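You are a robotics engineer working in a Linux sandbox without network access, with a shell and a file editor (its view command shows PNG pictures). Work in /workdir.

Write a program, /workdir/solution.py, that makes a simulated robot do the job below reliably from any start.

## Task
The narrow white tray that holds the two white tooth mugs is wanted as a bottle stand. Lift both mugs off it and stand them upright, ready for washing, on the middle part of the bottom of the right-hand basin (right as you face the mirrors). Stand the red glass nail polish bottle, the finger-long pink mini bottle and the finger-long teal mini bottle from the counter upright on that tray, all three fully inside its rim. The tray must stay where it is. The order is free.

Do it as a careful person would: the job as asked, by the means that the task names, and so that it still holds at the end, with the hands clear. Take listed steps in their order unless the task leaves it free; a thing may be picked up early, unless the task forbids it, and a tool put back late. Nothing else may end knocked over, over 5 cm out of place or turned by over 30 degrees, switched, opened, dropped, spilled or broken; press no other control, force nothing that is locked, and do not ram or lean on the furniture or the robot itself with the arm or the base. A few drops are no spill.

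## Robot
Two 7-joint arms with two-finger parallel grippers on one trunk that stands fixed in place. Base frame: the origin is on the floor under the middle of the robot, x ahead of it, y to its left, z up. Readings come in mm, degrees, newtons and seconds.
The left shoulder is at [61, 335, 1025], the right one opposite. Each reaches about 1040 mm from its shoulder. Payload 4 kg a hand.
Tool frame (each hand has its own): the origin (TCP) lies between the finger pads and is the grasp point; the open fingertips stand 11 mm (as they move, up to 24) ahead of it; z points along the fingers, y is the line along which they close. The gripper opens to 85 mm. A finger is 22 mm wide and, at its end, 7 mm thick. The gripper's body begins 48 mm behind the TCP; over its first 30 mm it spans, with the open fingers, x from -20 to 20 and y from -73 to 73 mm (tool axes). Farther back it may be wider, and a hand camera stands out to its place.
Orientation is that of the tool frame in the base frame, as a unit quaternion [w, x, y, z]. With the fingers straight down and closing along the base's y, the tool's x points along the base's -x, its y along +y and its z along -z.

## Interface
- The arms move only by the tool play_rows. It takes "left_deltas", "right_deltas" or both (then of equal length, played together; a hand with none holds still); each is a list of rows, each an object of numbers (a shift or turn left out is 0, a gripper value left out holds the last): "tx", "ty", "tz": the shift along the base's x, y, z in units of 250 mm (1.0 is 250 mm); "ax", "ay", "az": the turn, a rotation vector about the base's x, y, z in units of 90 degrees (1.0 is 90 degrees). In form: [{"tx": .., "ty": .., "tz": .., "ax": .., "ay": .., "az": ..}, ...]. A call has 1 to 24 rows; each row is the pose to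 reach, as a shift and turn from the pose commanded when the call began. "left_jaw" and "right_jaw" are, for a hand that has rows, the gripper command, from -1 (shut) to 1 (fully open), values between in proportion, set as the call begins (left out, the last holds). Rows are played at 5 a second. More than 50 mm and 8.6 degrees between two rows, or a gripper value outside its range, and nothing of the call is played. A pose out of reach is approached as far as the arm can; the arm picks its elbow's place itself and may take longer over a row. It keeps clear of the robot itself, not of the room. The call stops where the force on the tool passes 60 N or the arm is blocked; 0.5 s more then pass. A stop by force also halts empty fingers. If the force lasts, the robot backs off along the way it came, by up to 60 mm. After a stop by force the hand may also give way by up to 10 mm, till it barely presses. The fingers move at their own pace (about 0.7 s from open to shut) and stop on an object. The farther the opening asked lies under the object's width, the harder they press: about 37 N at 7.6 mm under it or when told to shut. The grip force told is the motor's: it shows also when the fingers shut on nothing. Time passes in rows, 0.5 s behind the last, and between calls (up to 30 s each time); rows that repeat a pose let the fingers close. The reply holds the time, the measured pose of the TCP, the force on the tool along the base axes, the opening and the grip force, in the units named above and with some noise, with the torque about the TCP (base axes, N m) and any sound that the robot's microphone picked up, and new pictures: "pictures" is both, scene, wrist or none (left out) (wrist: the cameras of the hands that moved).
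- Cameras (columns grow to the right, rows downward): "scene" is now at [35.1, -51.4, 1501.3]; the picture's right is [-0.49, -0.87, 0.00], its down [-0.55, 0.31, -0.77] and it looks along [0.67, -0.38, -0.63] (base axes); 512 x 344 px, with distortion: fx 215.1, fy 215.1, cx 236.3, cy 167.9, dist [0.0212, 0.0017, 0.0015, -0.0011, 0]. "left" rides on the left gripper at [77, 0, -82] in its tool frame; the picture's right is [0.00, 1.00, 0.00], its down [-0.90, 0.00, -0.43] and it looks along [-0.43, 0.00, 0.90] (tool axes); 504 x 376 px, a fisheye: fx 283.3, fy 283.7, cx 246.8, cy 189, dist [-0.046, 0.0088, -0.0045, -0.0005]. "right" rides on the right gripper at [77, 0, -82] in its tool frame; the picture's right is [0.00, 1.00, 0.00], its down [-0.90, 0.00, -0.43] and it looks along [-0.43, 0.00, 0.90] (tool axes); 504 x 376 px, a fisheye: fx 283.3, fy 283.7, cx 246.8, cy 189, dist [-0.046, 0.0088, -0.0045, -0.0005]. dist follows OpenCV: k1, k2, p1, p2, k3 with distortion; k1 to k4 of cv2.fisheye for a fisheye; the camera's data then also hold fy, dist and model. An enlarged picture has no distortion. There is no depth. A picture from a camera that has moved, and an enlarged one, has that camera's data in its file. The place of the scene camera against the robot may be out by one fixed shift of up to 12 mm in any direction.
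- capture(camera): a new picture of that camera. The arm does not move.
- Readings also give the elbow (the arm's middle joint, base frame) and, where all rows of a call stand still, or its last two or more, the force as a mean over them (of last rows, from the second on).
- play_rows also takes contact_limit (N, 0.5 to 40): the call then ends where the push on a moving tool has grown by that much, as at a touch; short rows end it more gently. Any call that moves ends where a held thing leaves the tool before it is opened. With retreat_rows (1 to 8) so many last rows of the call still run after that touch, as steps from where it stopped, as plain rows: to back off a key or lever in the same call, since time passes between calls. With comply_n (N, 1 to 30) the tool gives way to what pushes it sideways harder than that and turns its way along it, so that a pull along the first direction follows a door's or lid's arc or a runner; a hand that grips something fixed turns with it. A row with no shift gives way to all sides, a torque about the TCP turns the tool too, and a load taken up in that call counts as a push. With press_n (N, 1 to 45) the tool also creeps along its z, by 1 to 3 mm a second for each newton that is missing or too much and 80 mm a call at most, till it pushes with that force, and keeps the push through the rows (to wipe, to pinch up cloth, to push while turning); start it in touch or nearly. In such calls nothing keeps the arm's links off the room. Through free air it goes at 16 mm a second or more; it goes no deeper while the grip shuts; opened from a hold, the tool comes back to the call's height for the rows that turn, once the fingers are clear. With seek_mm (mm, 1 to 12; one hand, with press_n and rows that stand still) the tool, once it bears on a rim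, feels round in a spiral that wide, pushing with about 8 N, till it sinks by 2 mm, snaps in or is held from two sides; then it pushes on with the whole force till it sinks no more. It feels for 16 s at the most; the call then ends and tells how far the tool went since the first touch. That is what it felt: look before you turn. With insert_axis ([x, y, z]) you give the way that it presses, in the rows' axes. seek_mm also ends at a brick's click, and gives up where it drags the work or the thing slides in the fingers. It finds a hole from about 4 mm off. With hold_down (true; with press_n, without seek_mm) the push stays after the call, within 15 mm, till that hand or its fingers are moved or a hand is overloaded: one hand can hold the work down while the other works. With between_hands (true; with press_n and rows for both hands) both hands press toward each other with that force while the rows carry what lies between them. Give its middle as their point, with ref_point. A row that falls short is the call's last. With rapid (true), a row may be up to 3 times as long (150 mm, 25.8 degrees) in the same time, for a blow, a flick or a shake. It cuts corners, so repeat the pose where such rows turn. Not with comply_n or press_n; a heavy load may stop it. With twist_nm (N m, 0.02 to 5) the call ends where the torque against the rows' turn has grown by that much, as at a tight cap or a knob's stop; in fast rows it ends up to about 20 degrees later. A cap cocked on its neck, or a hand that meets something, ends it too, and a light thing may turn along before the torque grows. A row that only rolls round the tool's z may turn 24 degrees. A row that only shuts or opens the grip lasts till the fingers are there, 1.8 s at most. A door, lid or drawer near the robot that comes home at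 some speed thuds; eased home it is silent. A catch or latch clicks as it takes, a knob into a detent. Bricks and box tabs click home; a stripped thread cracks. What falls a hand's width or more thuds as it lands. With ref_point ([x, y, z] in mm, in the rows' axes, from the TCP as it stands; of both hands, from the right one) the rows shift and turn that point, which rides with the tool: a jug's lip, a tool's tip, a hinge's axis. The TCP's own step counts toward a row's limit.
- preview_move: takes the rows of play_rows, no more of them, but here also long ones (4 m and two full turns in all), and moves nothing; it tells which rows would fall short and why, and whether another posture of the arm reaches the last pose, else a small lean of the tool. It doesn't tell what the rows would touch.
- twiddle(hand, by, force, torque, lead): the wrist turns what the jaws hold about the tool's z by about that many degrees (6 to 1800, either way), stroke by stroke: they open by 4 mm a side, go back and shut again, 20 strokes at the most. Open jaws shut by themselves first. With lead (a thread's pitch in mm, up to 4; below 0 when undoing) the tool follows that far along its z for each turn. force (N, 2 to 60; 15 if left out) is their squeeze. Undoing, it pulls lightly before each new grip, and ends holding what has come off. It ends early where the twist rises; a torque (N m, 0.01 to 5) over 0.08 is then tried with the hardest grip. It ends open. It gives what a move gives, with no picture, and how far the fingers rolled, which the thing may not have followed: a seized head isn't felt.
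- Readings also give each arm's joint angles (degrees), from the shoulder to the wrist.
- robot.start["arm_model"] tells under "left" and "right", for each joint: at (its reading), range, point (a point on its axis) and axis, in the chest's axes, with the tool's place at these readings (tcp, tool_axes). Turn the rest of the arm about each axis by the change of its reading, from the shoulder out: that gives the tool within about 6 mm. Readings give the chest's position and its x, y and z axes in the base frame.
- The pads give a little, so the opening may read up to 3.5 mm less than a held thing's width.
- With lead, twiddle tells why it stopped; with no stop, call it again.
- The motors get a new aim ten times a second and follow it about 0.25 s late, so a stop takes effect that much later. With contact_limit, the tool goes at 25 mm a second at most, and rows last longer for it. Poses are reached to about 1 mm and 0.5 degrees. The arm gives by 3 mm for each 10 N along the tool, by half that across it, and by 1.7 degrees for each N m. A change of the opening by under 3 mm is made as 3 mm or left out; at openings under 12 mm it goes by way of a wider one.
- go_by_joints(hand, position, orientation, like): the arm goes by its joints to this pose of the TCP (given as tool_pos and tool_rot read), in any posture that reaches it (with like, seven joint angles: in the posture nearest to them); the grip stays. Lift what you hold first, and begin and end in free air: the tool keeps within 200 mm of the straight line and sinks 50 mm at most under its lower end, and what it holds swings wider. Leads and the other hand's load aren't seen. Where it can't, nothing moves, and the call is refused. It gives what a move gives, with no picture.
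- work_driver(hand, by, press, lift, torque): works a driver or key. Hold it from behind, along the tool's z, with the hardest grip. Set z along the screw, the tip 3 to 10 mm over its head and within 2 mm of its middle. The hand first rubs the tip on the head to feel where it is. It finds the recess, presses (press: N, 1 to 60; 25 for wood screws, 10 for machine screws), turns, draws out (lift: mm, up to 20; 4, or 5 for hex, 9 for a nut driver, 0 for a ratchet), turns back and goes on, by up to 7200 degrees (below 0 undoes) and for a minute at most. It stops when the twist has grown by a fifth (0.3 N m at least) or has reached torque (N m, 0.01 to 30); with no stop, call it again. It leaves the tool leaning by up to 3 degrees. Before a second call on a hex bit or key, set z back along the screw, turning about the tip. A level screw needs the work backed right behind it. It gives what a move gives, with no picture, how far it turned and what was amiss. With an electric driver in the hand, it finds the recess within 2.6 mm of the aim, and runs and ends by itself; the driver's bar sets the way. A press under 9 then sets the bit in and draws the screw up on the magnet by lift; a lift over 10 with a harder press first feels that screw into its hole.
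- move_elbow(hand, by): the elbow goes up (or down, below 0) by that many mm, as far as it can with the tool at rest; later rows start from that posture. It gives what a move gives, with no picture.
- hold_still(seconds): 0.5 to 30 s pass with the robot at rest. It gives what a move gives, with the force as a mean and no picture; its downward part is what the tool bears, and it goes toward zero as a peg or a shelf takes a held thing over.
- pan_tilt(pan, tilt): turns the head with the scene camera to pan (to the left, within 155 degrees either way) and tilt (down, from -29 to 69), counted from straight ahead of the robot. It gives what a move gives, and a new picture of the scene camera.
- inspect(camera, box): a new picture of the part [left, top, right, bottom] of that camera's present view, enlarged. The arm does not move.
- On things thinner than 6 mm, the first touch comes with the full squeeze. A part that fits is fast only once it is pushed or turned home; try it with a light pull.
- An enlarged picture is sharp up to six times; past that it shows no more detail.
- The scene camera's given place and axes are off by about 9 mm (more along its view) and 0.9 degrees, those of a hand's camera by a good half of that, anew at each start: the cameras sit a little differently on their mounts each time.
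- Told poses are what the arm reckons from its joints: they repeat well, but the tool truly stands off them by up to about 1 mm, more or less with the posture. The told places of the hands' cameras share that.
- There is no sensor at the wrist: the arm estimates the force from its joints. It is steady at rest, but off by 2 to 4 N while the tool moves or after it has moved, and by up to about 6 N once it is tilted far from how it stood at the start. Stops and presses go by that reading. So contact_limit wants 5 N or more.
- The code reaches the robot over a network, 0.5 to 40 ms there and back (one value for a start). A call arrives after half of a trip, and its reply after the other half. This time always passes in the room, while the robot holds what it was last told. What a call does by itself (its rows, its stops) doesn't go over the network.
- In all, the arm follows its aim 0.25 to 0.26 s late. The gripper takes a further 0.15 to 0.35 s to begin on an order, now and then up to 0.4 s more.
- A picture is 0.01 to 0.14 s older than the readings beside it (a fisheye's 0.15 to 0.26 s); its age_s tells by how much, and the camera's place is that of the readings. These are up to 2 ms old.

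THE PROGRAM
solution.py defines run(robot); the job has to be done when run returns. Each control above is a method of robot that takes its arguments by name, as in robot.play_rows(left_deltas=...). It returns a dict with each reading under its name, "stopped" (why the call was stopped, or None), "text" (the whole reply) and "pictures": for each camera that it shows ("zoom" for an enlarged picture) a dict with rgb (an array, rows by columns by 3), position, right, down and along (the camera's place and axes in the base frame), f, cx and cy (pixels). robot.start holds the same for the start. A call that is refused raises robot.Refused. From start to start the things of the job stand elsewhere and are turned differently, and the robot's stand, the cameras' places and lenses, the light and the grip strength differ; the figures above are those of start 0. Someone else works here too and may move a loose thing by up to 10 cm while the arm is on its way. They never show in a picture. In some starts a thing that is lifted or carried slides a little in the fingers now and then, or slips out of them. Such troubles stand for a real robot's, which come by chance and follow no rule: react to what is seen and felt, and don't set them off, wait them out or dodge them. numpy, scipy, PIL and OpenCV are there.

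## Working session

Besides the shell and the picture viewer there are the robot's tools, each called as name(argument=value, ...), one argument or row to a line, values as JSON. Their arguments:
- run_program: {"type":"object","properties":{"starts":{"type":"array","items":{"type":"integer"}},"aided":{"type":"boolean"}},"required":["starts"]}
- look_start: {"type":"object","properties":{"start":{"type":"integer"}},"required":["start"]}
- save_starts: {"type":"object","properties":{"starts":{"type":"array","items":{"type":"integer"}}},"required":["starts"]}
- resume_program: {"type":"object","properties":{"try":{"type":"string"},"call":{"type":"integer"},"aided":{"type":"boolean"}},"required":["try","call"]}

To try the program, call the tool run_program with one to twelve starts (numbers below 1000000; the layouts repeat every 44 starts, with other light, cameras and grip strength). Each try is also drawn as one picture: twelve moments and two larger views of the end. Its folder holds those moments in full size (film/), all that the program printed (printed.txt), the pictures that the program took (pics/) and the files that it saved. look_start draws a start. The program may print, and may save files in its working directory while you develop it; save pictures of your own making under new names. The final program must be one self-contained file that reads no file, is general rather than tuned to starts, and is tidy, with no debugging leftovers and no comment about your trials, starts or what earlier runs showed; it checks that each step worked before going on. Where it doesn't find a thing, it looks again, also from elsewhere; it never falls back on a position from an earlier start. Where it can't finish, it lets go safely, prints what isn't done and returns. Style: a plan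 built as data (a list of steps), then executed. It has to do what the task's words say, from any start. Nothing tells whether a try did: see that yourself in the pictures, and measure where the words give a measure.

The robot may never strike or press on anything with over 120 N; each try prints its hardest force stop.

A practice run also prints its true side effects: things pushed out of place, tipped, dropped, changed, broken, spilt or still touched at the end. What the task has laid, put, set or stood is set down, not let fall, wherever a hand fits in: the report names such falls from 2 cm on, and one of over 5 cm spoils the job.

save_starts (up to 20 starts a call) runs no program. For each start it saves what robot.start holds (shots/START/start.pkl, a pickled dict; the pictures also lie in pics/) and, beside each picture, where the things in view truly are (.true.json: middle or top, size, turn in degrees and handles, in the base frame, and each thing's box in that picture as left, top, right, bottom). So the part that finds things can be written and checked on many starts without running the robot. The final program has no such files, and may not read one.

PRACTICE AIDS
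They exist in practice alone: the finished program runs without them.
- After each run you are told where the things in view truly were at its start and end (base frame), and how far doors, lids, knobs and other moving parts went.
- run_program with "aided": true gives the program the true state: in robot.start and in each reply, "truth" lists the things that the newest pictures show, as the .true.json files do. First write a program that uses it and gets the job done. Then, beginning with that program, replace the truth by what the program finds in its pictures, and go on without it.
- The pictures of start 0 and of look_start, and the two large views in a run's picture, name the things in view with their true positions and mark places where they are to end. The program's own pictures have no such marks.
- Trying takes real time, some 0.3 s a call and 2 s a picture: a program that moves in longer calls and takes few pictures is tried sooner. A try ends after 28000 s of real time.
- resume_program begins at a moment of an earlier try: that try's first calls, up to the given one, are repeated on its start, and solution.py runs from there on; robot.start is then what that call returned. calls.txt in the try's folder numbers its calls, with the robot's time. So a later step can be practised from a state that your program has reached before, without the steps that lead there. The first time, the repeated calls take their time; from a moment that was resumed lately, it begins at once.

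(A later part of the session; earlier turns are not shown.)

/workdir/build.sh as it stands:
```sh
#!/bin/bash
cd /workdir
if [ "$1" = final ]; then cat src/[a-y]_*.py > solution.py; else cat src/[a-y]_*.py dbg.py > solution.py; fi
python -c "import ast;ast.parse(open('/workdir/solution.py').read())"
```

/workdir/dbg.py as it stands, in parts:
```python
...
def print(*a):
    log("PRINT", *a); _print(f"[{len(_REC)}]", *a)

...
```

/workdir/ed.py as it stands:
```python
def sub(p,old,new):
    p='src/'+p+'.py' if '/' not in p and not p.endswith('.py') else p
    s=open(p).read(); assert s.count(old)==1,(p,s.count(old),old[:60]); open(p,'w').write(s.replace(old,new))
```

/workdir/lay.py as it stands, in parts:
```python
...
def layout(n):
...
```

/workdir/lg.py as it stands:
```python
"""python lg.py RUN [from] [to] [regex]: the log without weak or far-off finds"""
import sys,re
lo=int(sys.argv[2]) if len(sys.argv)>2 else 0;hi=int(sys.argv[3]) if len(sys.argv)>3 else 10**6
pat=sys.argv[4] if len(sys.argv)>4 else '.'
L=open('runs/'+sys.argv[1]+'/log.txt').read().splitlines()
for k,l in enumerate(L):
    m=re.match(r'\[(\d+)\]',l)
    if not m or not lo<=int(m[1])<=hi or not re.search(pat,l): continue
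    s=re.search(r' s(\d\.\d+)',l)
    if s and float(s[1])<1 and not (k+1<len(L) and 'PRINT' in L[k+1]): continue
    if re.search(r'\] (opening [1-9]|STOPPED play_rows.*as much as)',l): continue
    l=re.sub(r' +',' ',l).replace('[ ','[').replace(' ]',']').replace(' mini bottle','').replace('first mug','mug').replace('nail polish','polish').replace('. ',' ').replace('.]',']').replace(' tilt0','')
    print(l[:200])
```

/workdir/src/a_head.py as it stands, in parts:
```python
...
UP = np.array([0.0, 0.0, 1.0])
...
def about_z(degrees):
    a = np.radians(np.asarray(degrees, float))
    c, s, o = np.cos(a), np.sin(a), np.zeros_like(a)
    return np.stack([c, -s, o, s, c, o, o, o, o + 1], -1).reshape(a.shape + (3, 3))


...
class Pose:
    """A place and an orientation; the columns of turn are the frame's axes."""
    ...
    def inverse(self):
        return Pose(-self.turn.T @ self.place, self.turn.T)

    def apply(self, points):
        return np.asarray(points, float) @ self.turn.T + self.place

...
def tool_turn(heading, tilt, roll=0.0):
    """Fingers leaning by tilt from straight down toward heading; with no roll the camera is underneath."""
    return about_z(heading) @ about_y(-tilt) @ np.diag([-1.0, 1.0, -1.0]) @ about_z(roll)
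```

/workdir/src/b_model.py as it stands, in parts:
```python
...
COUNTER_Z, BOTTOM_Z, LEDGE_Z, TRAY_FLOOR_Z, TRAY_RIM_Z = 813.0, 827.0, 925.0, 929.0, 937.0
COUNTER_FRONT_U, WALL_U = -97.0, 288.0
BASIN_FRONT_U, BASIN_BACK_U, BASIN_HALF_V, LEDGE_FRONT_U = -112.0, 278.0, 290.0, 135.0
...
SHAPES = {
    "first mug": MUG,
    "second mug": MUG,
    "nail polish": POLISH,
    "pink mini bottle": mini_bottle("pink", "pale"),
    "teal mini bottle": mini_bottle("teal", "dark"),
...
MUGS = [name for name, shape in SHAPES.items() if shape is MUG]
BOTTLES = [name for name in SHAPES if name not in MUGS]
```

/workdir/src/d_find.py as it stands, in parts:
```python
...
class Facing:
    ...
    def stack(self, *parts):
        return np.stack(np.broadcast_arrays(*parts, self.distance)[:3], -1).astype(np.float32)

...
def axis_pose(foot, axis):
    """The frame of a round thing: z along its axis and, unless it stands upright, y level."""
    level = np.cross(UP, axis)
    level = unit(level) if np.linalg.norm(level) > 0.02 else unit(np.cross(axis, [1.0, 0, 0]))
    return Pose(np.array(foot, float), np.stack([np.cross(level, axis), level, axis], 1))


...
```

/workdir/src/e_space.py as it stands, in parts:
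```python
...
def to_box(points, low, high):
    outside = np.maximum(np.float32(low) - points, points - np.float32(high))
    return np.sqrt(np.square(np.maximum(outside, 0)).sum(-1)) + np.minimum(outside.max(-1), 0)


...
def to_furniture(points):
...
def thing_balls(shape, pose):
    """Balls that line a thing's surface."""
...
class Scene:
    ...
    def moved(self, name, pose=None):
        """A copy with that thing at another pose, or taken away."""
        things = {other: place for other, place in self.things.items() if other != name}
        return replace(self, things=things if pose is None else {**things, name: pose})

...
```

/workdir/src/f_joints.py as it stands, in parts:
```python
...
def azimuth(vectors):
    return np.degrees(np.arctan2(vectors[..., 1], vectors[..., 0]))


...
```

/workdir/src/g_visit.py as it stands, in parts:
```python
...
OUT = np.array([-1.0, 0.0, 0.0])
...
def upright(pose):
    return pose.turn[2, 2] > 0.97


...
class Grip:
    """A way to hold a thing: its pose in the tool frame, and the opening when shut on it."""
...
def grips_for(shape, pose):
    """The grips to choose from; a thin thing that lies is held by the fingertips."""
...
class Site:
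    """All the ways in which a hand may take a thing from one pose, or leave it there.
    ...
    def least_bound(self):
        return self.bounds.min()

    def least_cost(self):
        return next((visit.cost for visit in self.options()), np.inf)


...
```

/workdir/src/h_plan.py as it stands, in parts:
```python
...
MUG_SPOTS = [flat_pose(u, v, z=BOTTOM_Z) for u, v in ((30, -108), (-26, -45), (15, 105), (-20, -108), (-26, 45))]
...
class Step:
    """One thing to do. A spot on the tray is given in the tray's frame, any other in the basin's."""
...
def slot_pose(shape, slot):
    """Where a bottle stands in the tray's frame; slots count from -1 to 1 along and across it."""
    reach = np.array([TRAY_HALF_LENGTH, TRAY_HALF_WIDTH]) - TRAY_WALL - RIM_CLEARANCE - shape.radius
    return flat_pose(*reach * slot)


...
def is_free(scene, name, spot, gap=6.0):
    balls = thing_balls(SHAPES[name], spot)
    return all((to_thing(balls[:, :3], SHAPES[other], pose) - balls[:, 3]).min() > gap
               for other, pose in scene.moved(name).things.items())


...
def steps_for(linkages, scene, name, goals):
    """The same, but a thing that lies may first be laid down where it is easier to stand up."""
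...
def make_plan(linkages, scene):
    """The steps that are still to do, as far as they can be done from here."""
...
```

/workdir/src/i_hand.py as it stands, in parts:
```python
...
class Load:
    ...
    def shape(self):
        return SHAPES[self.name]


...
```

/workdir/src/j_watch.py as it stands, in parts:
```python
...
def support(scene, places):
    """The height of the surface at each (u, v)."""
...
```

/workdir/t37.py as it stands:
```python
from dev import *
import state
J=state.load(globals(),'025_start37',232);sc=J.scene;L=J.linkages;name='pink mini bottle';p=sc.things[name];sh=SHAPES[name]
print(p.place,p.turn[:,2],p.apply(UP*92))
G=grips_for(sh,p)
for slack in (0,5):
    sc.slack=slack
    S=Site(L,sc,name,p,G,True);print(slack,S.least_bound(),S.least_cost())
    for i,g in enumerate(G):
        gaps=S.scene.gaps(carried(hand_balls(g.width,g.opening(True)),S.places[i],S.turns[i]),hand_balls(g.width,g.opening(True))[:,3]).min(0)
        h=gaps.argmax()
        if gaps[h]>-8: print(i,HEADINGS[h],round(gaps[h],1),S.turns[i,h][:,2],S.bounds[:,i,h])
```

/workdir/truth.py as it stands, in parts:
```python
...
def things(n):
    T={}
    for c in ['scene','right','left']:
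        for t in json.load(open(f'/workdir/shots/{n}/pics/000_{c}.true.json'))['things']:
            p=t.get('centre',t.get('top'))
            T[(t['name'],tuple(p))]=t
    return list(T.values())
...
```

View /workdir/v/a.png

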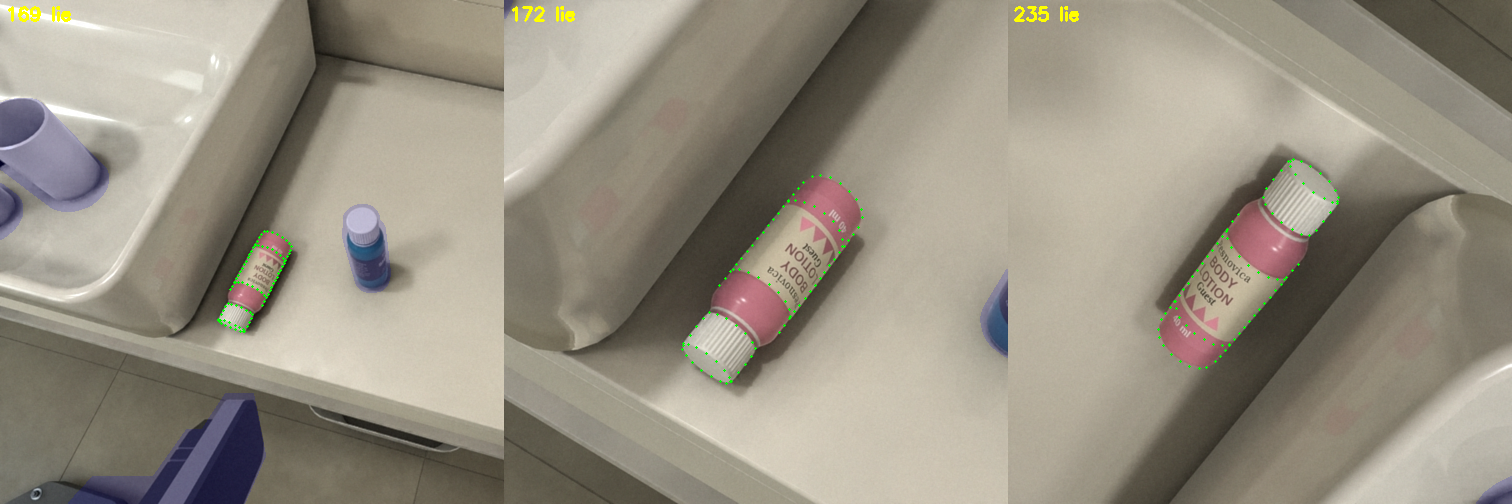

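```bash
cd /workdir && export OMP_NUM_THREADS=1 OPENBLAS_NUM_THREADS=1 && cat lay.py && cat > toppled.py <<'EOF'
"""python toppled.py SEED N: how often a bottle that has toppled where it stood gets a plan"""
from lay import *
rng=np.random.default_rng(int(sys.argv[1]));bad=0
def lying(sc,name):
    sh=SHAPES[name]
    for _ in range(2000):
        ax=about_z(rng.uniform(0,360))[:,0];m=sc.things[name].place[:2]+(ax*rng.uniform(0,60))[:2]+rng.normal(0,12,2)
        if m[0]<-85 or m[1]>-300: continue
        z=support(sc,m[None])[0];p=axis_pose(np.r_[m,z+sh.lying_height]-ax*sh.height/2,ax)
        b=thing_balls(sh,p)
        if (to_furniture(b[:,:3]+np.float32([0,0,5]))-b[:,3]).min()>0 and is_free(sc,name,p,0.5): return p
for k in range(int(sys.argv[2])):
    n=int(rng.integers(44));sc,L=layout(n)
    name=BOTTLES[k%3]
    sc=sc.moved('second mug',MUG_SPOTS[0]).moved('first mug',MUG_SPOTS[1])
    p=lying(sc,name);sc=sc.moved(name,p);t=time.time();res='NONE'
    for alone,slack in ((0,0),(1,0),(1,2.5),(1,5)):
        sc.slack=slack
        if alone: sc.things={k:v for k,v in sc.things.items() if k in MUGS or k==name}
        c,steps=steps_for(L,sc,name,[Step('leave',name,slot_pose(SHAPES[name],(0,0)),True)])
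        if steps: res=f'alone {alone} slack {slack} cost {c:.0f} via {[s.spot.place.round().tolist() for s in steps[1::2]]}';break
    if res=='NONE':
        S=Site(L,sc,name,p,grips_for(SHAPES[name],p),True);bad+=1
        res+=f" bound {S.least_bound():.0f} cost {S.least_cost():.0f}"
    if res[:15]!='alone 0 slack 0' or time.time()-t>15: print(n,name[:5],p.apply(UP*SHAPES[name].height/2).round(),round(float(azimuth(p.turn[:,2]))),res,f'{time.time()-t:.0f}s',flush=True)
print('bad',bad)
EOF
(time python toppled.py 1 30) > /tmp/h1.txt 2>&1 & (time python toppled.py 2 30) > /tmp/h2.txt 2>&1; wait; cat /tmp/h1.txt /tmp/h2.txt
```

```text
from dev import *
NAME={'nail polish':'nail polish','mini body lotion bottle':'pink mini bottle','mini shampoo bottle':'teal mini bottle'}
def layout(n):
    room=true_room(n);inv=room.inverse();sc=Scene();mugs=[]
    for t in truth.things(n):
        if 'centre' not in t: continue
        p=inv.apply(t['centre'])
        if t['name'] in NAME: sc.things[NAME[t['name']]]=flat_pose(p[0],p[1],0,COUNTER_Z)
        if t['name']=='tooth mug': mugs.append(flat_pose(p[0],p[1],0,TRAY_FLOOR_Z))
        if t['name']=='mug tray': sc.tray=flat_pose(p[0],p[1],t['yaw']+90-azimuth(room.turn[:,0]),TRAY_FLOOR_Z)
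    for k,m in zip(MUGS,mugs): sc.things[k]=m
    for k,p in zip(BOTTLES,[(100,-480),(0,-420),(120,-380)]): sc.things.setdefault(k,flat_pose(*p,0,COUNTER_Z))
    chest=inv@flat_pose(0,0,0,1025)
    return sc,[Linkage(s,chest) for s in('left','right')]
def desc(v):
    z=v.tool.turn[:,2];x=v.tool.turn[:,0]
    return f"{v.side[0].upper()}{'r' if v.grip.surcharge==4 else ' '}t{polar(-z):3.0f}{'u' if x[2]<=0 else 'o'} h{azimuth(z) if polar(-z)>1 else azimuth(-x):5.0f} c{v.cost:4.1f} s{min(e.strain for e in v.entries):3.1f}"
19 teal  [  48. -345.  828.] 109 alone 1 slack 0 cost 31 via [[0.0, 0.0, 0.0]] 3s
18 nail  [  87. -483.  827.] -170 alone 1 slack 2.5 cost 32 via [[0.0, -430.0, 813.0], [0.0, 0.0, 0.0]] 6s
15 pink  [   8. -375.  828.] 29 alone 1 slack 0 cost 13 via [[0.0, 0.0, 0.0]] 2s
11 nail  [  78. -327.  827.] -59 alone 1 slack 2.5 cost 24 via [[0.0, 0.0, 0.0]] 5s
15 teal  [  -9. -389.  828.] 152 alone 1 slack 0 cost 12 via [[0.0, 0.0, 0.0]] 2s
11 pink  [  50. -443.  828.] -83 alone 1 slack 0 cost 12 via [[0.0, 0.0, 0.0]] 2s
24 nail  [ 127. -463.  827.] 48 alone 1 slack 2.5 cost 45 via [[17.0, 60.0, 841.0], [0.0, 0.0, 0.0]] 6s
18 nail  [ 127. -469.  827.] -86 alone 1 slack 5 cost 43 via [[17.0, 60.0, 841.0], [0.0, 0.0, 0.0]] 7s
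17 nail  [  56. -326.  827.] -169 NONE bound inf cost inf 7s
bad 1

real	1m3.600s
user	1m3.278s
sys	0m0.064s
11 pink  [  41. -473.  828.] -123 alone 1 slack 0 cost 12 via [[0.0, 0.0, 0.0]] 2s
30 pink  [  89. -516.  828.] -81 alone 1 slack 0 cost 42 via [[23.0, 50.0, 842.0], [0.0, 0.0, 0.0]] 4s
4 teal  [  28. -318.  828.] 14 NONE bound inf cost inf 8s
33 teal  [  48. -475.  828.] -143 alone 1 slack 2.5 cost 28 via [[50.0, -520.0, 813.0], [0.0, 0.0, 0.0]] 5s
bad 1

real	0m52.984s
user	0m52.269s
sys	0m0.052s
```

```bash
cd /workdir && export OMP_NUM_THREADS=1 OPENBLAS_NUM_THREADS=1 && python - <<'EOF'
from ed import sub
sub('a_head','''BASIN_FRONT_U, BASIN_BACK_U, BASIN_HALF_V, LEDGE_FRONT_U = -112.0, 278.0, 290.0, 135.0
''','''BASIN_FRONT_U, BASIN_BACK_U, BASIN_HALF_V, BASIN_CORNER, LEDGE_FRONT_U = -112.0, 278.0, 290.0, 40.0, 135.0
''')
sub('d_find','''BASIN_HALF_V, 40.0, LEDGE_Z - 3, step)''','''BASIN_HALF_V, BASIN_CORNER, LEDGE_Z - 3, step)''')
sub('e_space','''    block = to_box(points, (BASIN_FRONT_U + 5, 5 - BASIN_HALF_V, 0), (BASIN_BACK_U, BASIN_HALF_V - 5, LEDGE_Z - 5)) - 5
''','''    core = np.array([[BASIN_FRONT_U, -BASIN_HALF_V], [WALL_U + BASIN_CORNER, BASIN_HALF_V]]) + [[35], [-35]]
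    aside = to_box(points[..., :2], *core) - 30
    block = to_box(np.stack([aside, points[..., 2]], -1), (-500, 0), (0, LEDGE_Z - 5)) - 5
''')
sub('g_visit','''def grips_for(shape, pose):
    """The grips to choose from; a thin thing that lies is held by the fingertips."""
    if not upright(pose):
        height, width = min(shape.solids[0][1] - 7, 46), 2 * shape.lying_height
        return [Grip(Pose(UP * height + np.sign(tilt) * OUT * depth, tool_turn(0, tilt)).inverse(), width, 22.0, depth / 6)
                for tilt in (40, -40, 50, -50, 60, -60, 75, -75, 90, -90, 110, -110) for depth in (0, 8, 12, 15)]
''','''def lying_grips(shape):
    """Grips across a thing that lies: best deep on its middle, else by the fingertips, on its cap or with less play."""
    middle = min(shape.solids[0][1] - 7, 46), 2 * shape.lying_height
    holds = [(*middle, 22.0, depth, depth / 6) for depth in (0, 8, 12, 15)] + [(*middle, 11.0, 15, 8.0)]
    holds += [((low + high) / 2, 2 * radius, 11.0, 15, 12.0) for low, high, radius in shape.solids[1:]]
    return [Grip(Pose(UP * height + side * OUT * depth, tool_turn(0, side * tilt)).inverse(), width, play, surcharge)
            for height, width, play, depth, surcharge in holds for tilt in (40, 50, 60, 75, 90, 110) for side in (1, -1)]


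def grips_for(shape, pose):
    """The grips to choose from."""
    if not upright(pose):
        return lying_grips(shape)
''')
EOF
cat >> t37.py <<'EOF'
for slack in (0,2.5,5):
    sc.slack=slack;t=time.time();P=make_plan(L,sc);print(slack,[(s.action,s.spot and s.spot.place) for s in P],time.time()-t)
EOF
sed -i 's/if gaps\[h\]>-8/if gaps[h]>1/' t37.py; python t37.py; (time python toppled.py 1 30) > /tmp/h1.txt 2>&1 & (time python toppled.py 2 30) > /tmp/h2.txt 2>&1; wait; cat /tmp/h1.txt /tmp/h2.txt
```

```text
[  19.81 -329.67  828.3 ] [-1.    0.08  0.  ] [ -71.92 -322.58  828.3 ]
0 inf inf
5 inf inf
0 [] 2.6336448192596436
2.5 [] 2.6585214138031006
5 [] 2.7360126972198486
19 teal  [  48. -345.  828.] 109 alone 1 slack 0 cost 31 via [[0.0, 0.0, 0.0]] 3s
18 nail  [  87. -483.  827.] -170 alone 1 slack 2.5 cost 32 via [[0.0, -430.0, 813.0], [0.0, 0.0, 0.0]] 6s
15 pink  [   8. -375.  828.] 29 alone 1 slack 0 cost 13 via [[0.0, 0.0, 0.0]] 2s
11 nail  [  78. -327.  827.] -59 alone 1 slack 2.5 cost 24 via [[0.0, 0.0, 0.0]] 5s
15 teal  [  -9. -389.  828.] 152 alone 1 slack 0 cost 12 via [[0.0, 0.0, 0.0]] 2s
11 pink  [  50. -443.  828.] -83 alone 1 slack 0 cost 12 via [[0.0, 0.0, 0.0]] 2s
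24 nail  [ 127. -463.  827.] 48 alone 1 slack 2.5 cost 45 via [[17.0, 60.0, 841.0], [0.0, 0.0, 0.0]] 7s
18 nail  [ 127. -469.  827.] -86 alone 1 slack 5 cost 43 via [[17.0, 60.0, 841.0], [0.0, 0.0, 0.0]] 9s
17 nail  [  56. -326.  827.] -169 NONE bound inf cost inf 8s
bad 1

real	1m8.112s
user	1m7.331s
sys	0m0.056s
11 pink  [  41. -473.  828.] -123 alone 1 slack 0 cost 12 via [[0.0, 0.0, 0.0]] 2s
30 pink  [  89. -516.  828.] -81 alone 1 slack 0 cost 42 via [[23.0, 50.0, 842.0], [0.0, 0.0, 0.0]] 4s
4 teal  [  28. -318.  828.] 14 NONE bound inf cost inf 7s
33 teal  [  48. -475.  828.] -143 alone 1 slack 2.5 cost 28 via [[50.0, -520.0, 813.0], [0.0, 0.0, 0.0]] 5s
bad 1

real	0m54.429s
user	0m54.015s
sys	0m0.066sTraceback (most recent call last):
  File "<stdin>", line 2, in <module>
  File "/workdir/ed.py", line 3, in sub
    s=open(p).read(); assert s.count(old)==1,(p,s.count(old),old[:60]); open(p,'w').write(s.replace(old,new))
                             ^^^^^^^^^^^^^^^
AssertionError: ('src/a_head.py', 0, 'BASIN_FRONT_U, BASIN_BACK_U, BASIN_HALF_V, LEDGE_FRONT_U = -')
```

```bash
cd /workdir && export OMP_NUM_THREADS=1 OPENBLAS_NUM_THREADS=1 && python - <<'EOF' || exit 1
from ed import sub
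sub('b_model','''BASIN_FRONT_U, BASIN_BACK_U, BASIN_HALF_V, LEDGE_FRONT_U = -112.0, 278.0, 290.0, 135.0
''','''BASIN_FRONT_U, BASIN_BACK_U, BASIN_HALF_V, BASIN_CORNER, LEDGE_FRONT_U = -112.0, 278.0, 290.0, 40.0, 135.0
''')
sub('d_find','''BASIN_HALF_V, 40.0, LEDGE_Z - 3, step)''','''BASIN_HALF_V, BASIN_CORNER, LEDGE_Z - 3, step)''')
sub('e_space','''    block = to_box(points, (BASIN_FRONT_U + 5, 5 - BASIN_HALF_V, 0), (BASIN_BACK_U, BASIN_HALF_V - 5, LEDGE_Z - 5)) - 5
''','''    aside = to_box(points[..., :2], (BASIN_FRONT_U + 35, 35 - BASIN_HALF_V), (WALL_U, BASIN_HALF_V - 35)) - 30
    block = to_box(np.stack([aside, points[..., 2]], -1), (-900, 0), (0, LEDGE_Z - 5)) - 5
''')
sub('g_visit','''def grips_for(shape, pose):
    """The grips to choose from; a thin thing that lies is held by the fingertips."""
    if not upright(pose):
        height, width = min(shape.solids[0][1] - 7, 46), 2 * shape.lying_height
        return [Grip(Pose(UP * height + np.sign(tilt) * OUT * depth, tool_turn(0, tilt)).inverse(), width, 22.0, depth / 6)
                for tilt in (40, -40, 50, -50, 60, -60, 75, -75, 90, -90, 110, -110) for depth in (0, 8, 12, 15)]
''','''def lying_grips(shape):
    """Grips across a thing that lies: best deep on its middle, else by the fingertips, with less play or on its cap."""
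    middle = min(shape.solids[0][1] - 7, 46), 2 * shape.lying_height
    holds = [(*middle, 22.0, depth, depth / 6) for depth in (0, 8, 12, 15)] + [(*middle, 11.0, 15, 8.0)]
    holds += [((low + high) / 2, 2 * radius, 11.0, 15, 12.0) for low, high, radius in shape.solids[1:]]
    return [Grip(Pose(UP * height + side * OUT * depth, tool_turn(0, side * tilt)).inverse(), width, play, surcharge)
            for height, width, play, depth, surcharge in holds for tilt in (40, 50, 60, 75, 90, 110) for side in (1, -1)]


def grips_for(shape, pose):
    """The grips to choose from."""
    if not upright(pose):
        return lying_grips(shape)
''')
EOF
python t37.py; (time python toppled.py 1 30) > /tmp/h1.txt 2>&1 & (time python toppled.py 2 30) > /tmp/h2.txt 2>&1; wait; cat /tmp/h1.txt /tmp/h2.txt
```

```text
[  19.81 -329.67  828.3 ] [-1.    0.08  0.  ] [ -71.92 -322.58  828.3 ]
0 inf inf
5 12.53110984880097 15.703362910109124
48 -30.0 2.1 [ 0.79  0.26 -0.56] [  inf 14.46]
49 150.0 2.1 [ 0.79  0.26 -0.56] [  inf 14.46]
54 -20.0 1.7 [ 0.28  0.31 -0.91] [  inf 14.67]
55 160.0 1.7 [ 0.28  0.31 -0.91] [  inf 14.67]
56 -20.0 3.0 [ 0.03  0.34 -0.94] [  inf 12.53]
57 160.0 3.0 [ 0.03  0.34 -0.94] [  inf 12.53]
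58 -20.0 3.4 [-0.32  0.35 -0.88] [inf inf]
59 160.0 3.4 [-0.32  0.35 -0.88] [inf inf]
60 -30.0 3.3 [ 0.79  0.26 -0.56] [  inf 14.68]
61 150.0 3.3 [ 0.79  0.26 -0.56] [  inf 14.68]
62 -30.0 2.0 [ 0.67  0.33 -0.66] [  inf 16.47]
63 150.0 2.0 [ 0.67  0.33 -0.66] [  inf 16.47]
64 -30.0 1.2 [ 0.53  0.39 -0.75] [  inf 17.73]
65 150.0 1.2 [ 0.53  0.39 -0.75] [  inf 17.73]
66 -20.0 1.7 [ 0.28  0.31 -0.91] [  inf 16.69]
67 160.0 1.7 [ 0.28  0.31 -0.91] [  inf 16.69]
68 -20.0 3.0 [ 0.03  0.34 -0.94] [  inf 14.58]
69 160.0 3.0 [ 0.03  0.34 -0.94] [  inf 14.58]
70 -20.0 3.3 [-0.32  0.35 -0.88] [  inf 14.21]
71 160.0 3.3 [-0.32  0.35 -0.88] [  inf 14.21]
0 [] 4.200252056121826
2.5 [] 4.268280982971191
5 [('look_at_tray', None), ('take', array([-45.7,  -9.7,   0. ])), ('leave', array([-45.7,  -9.7,   0. ]))] 4.350194215774536
18 nail  [  87. -483.  827.] -170 alone 1 slack 0 cost 28 via [[0.0, 0.0, 0.0]] 6s
15 teal  [  -9. -389.  828.] 152 alone 1 slack 0 cost 12 via [[0.0, 0.0, 0.0]] 4s
24 nail  [ 127. -463.  827.] 48 alone 1 slack 2.5 cost 32 via [[0.0, 0.0, 0.0]] 9s
18 nail  [ 127. -469.  827.] -86 alone 1 slack 5 cost 61 via [[75.0, -440.0, 827.0], [0.0, 0.0, 0.0]] 15s
17 nail  [  56. -326.  827.] -169 alone 1 slack 0 cost 29 via [[0.0, 0.0, 0.0]] 5s
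bad 0

real	1m25.141s
user	1m23.800s
sys	0m0.097s
4 teal  [  28. -318.  828.] 14 NONE bound inf cost inf 13s
33 teal  [  48. -475.  828.] -143 alone 1 slack 0 cost 39 via [[0.0, -430.0, 813.0], [0.0, 0.0, 0.0]] 6s
bad 1

real	1m13.900s
user	1m12.977s
sys	0m0.112s
```

```bash
cd /workdir && ./build.sh && sed -n 136,150p runs/025_start37/calls.txt | cut -c1-150; sed -n 214,222p runs/025_start37/calls.txt | cut -c1-150;  sed -n 228,245p runs/025_start37/calls.txt | cut -c1-150
```

```text
136 250.6 s play_rows
137 251.6 s hold_still
138 251.6 s inspect
139 252.8 s play_rows
140 254.3 s hold_still
141 255.0 s play_rows
142 256.4 s play_rows
143 268.2 s go_by_joints
144 270.6 s play_rows
145 271.6 s hold_still
146 271.6 s inspect
147 271.6 s inspect
148 271.6 s inspect
149 271.6 s inspect
150 271.6 s inspect
214 381.8 s go_by_joints
215 383.7 s play_rows
216 384.7 s hold_still
217 384.7 s inspect
218 384.7 s inspect
219 384.7 s inspect
220 384.7 s inspect
221 384.7 s inspect
222 389.7 s go_by_joints
228 396.4 s go_by_joints
229 401.3 s go_by_joints
230 402.3 s hold_still
231 402.3 s inspect
232 407.5 s go_by_joints
233 410.8 s go_by_joints
234 411.8 s hold_still
235 411.8 s inspect
236 415.4 s play_rows
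237 416.4 s hold_still
238 416.4 s inspect
239 420.1 s play_rows
240 421.1 s hold_still
241 421.1 s inspect
242 426.1 s go_by_joints
```

resume_program(
  try="025_start37",
  call=230,
  aided=true,
)

```text
start 37: the program ran to its end; ended at 596 s after 103 calls; force stops 0; side effects: none; picture: runs/026_start37/film.png
truly, at the start (base frame, mm): tooth mug middle [845.0, -192.0, 967.0], turned -178.0 degrees; far basin top [612.0, -265.0, 827.0], turned 180.0 degrees; tooth mug middle [843.0, -125.0, 967.0], turned -178.0 degrees; nail polish middle [564.0, -744.0, 848.0], turned 64.0 degrees; mug tray middle [844.0, -157.0, 931.0], turned -178.0 degrees; mini body lotion bottle middle [629.0, -583.0, 859.0], turned 98.0 degrees; mug tray top [844.0, -157.0, 929.0], turned -178.0 degrees; mini shampoo bottle middle [628.0, -689.0, 859.0], turned 25.0 degrees; near basin pop-up plug middle [650.0, 425.0, 843.0], slid to -9.0 (shut -9.0, open 3.0); far basin pop-up plug middle [650.0, -265.0, 843.0], slid to -9.0 (shut -9.0, open 3.0); squeegee middle [853.0, -472.0, 1016.0], turned -172.0 degrees; far tap lever middle [801.0, -270.0, 1051.0], turned to -0.0 degrees (shut 0.0, open 25.0)
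truly, at the end (base frame, mm): tooth mug middle [644.0, -374.0, 864.0], turned 139.0 degrees; far basin top [612.0, -265.0, 827.0], turned 180.0 degrees; tooth mug middle [586.0, -312.0, 864.0], turned 67.0 degrees; nail polish middle [858.0, -202.0, 964.0], turned 65.0 degrees; mug tray middle [844.0, -157.0, 931.0], turned -178.0 degrees; mini body lotion bottle middle [855.0, -111.0, 975.0], turned -143.0 degrees; mug tray top [844.0, -157.0, 929.0], turned -178.0 degrees; mini shampoo bottle middle [837.0, -159.0, 975.0], turned 105.0 degrees
truly, parts that move: near basin pop-up plug slides from -9 (shut) to 3 (open) mm: -9 at the start, -9 to -9 on the way, -9 at the end; far basin pop-up plug slides from -9 (shut) to 3 (open) mm: -9 at the start, -9 to -9 on the way, -9 at the end; far tap lever turns from 0 (shut) to 25 (open) degrees: -0 at the start, -0 to -0 on the way, -0 at the end; mirror door turns from 0 (shut) to 100 (open) degrees: 0 at the start, 0 to 0 on the way, 0 at the end; hair dryer button slides from 0 (shut) to 2 (open) mm: -0 at the start, -0 to -0 on the way, -0 at the end
[98] Everything is in place.
calls 98 real 427s
```

```bash
cd /workdir && python lg.py 026_start37 | cut -c1-220 | tail -42
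```

```text
[44] PLAN 5s []
[47] lie pink [20.8 -328.5 828.3] e0.67 c0.97 s1.86 ERR [0.2 -1.7 0.3] tilt90
[47] PLAN 4s [('pink m', -46.0, 10.0)]
[51] stand polish [242.2 66.6 929] e0.66 c0.85 s1.75 ERR [0.4 -1.9 0]
[51] stand teal [222.4 109.6 929] e0.67 c0.87 s1.79 ERR [2 -1.7 0]
[51] tray [228.9 111.5 929] -89.91 0.58 ERR [1.5 -1.9 0] yaw -2.5
[51] route right 0.4s [[-20.0, -229.0, 1030.0], [-20.0, 34.0, 1090.0], [135.0, 165.0, 1117.0]]
[53] TAKE pink right sur12 t20u h87 c16.6 at[-62.3 -328.9 842.4] empty[-1, -22, 61, -3, -44, 122] loaded[0, 0, 60, -2, -31, 145]
[56] lie pink [20.2 -326.4 828.3] e0.58 c0.97 s1.73 ERR [-0.5 0.3 0.3] tilt90
[59] lie pink [20.3 -326.7 828.3] e0.62 c0.97 s1.77 ERR [-0.3 -0.1 0.3] tilt90
[61] opening 0.00 -> 23.50 F [-1.9 -0.2 2] [-62.2 -327.1 843.1]
[63] imprint 370 TRUE shift [-1.3 0.9 0.9] tilt 90
[67] held pink n370 shift [0 0 0] swivel 0.0 q0 0.80 w23.5 TRUE shift [-1.4 -0.1 1.3] tilt 90 (est 89.6)
[67] route right 0.4s [[-20.0, -228.0, 1030.0], [-20.0, 34.0, 1090.0], [135.0, 165.0, 1116.0]]
[72] held pink n370 shift [0 0 0] swivel 0.0 q0 0.74 w23.1 TRUE shift [-2.2 -2.4 -1.2] tilt 1 (est 0.2)
[73] in sight 0.00 score 0.08 blended 
[73] in sight 0.00 score 0.05 blended ERR [-2.3 -7.3 0]
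[77] held pink n370 shift [0 0 0] swivel 0.0 q0 0.69 w23.1 TRUE shift [-2.4 -2.2 -1.1] tilt 1 (est 0.3)
[77] LEAVE pink [238.5 157.3 929] right sur12 t90o h-30 c14.2 at[225.3 164.9 1011.4] empty[-56, 32, 0, -146, 32, 20] loaded[0, 0, 95, -90, 0, 105]
[80] glide stopped in row 11 (right [0.1 0.4 9.8] F [-2.6 -0.3 0.7] [33 67 -8 58 110 76 -126]
[85] stand pink [242.6 154.4 929] e0.49 c0.86 s1.48 ERR [4.7 -5.1 0]
[85] in sight 0.80 score 1.48 blended ERR [2.4 -4 0]
[93] stand mug [-28.2 -47.2 827] e0.80 c0.93 s2.23 ERR [0.9 -3 0.5]
[93] stand mug [30.1 -108.6 827] e0.74 c0.80 s2.06 ERR [0.6 -3 0.5]
[93] stand polish [244.4 63.2 929] e0.68 c0.92 s1.83 ERR [2.7 -5.3 0]
[93] in sight 1.00 score 1.83 blended ERR [0.4 -3.9 0]
[93] stand pink [243.8 155.1 929] e0.60 c0.98 s1.75 ERR [6 -4.4 0]
[93] in sight 1.00 score 1.75 blended ERR [3.6 -4.4 0]
[93] stand teal [225.7 106.4 929] e0.63 c0.97 s1.80 ERR [5.3 -5 0]
[93] in sight 1.00 score 1.80 blended ERR [2.8 -3.8 0]
[93] stand teal [225.5 106.3 929] e0.61 c0.95 s1.76 ERR [5.2 -5 0]
[93] in sight 1.00 score 1.76 blended ERR [2.8 -3.8 0]
[96] stand polish [242.9 64.5 929] e0.67 c0.85 s1.77 ERR [1.1 -4 0]
[96] in sight 1.00 score 1.77 blended ERR [0.9 -4 0]
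[96] stand pink [240 155.8 929] e0.66 c0.95 s1.82 ERR [2.2 -3.7 0]
[96] in sight 1.00 score 1.82 blended ERR [2.6 -3.8 0]
[96] stand teal [223.1 107.8 929] e0.66 c0.88 s1.77 ERR [2.8 -3.5 0]
[96] in sight 1.00 score 1.77 blended ERR [2.8 -3.6 0]
[96] tray [227.9 109.8 929] -88.01 0.54 ERR [0.5 -3.6 0] yaw -0.6
[96] SURVEY 12s {'first ': [-30.0, -46.0, 827.0, 0], 'second': [28.0, -107.0, 827.0, 0], 'nail p': [243.0, 65.0, 929.0, 0], 'pink m': [240.0, 156.0, 929.0, 0], 'teal m': [223.0, 108.0, 929.0, 0]}
[96] PLAN 0s []
[98] PRINT Everything is in place.
```

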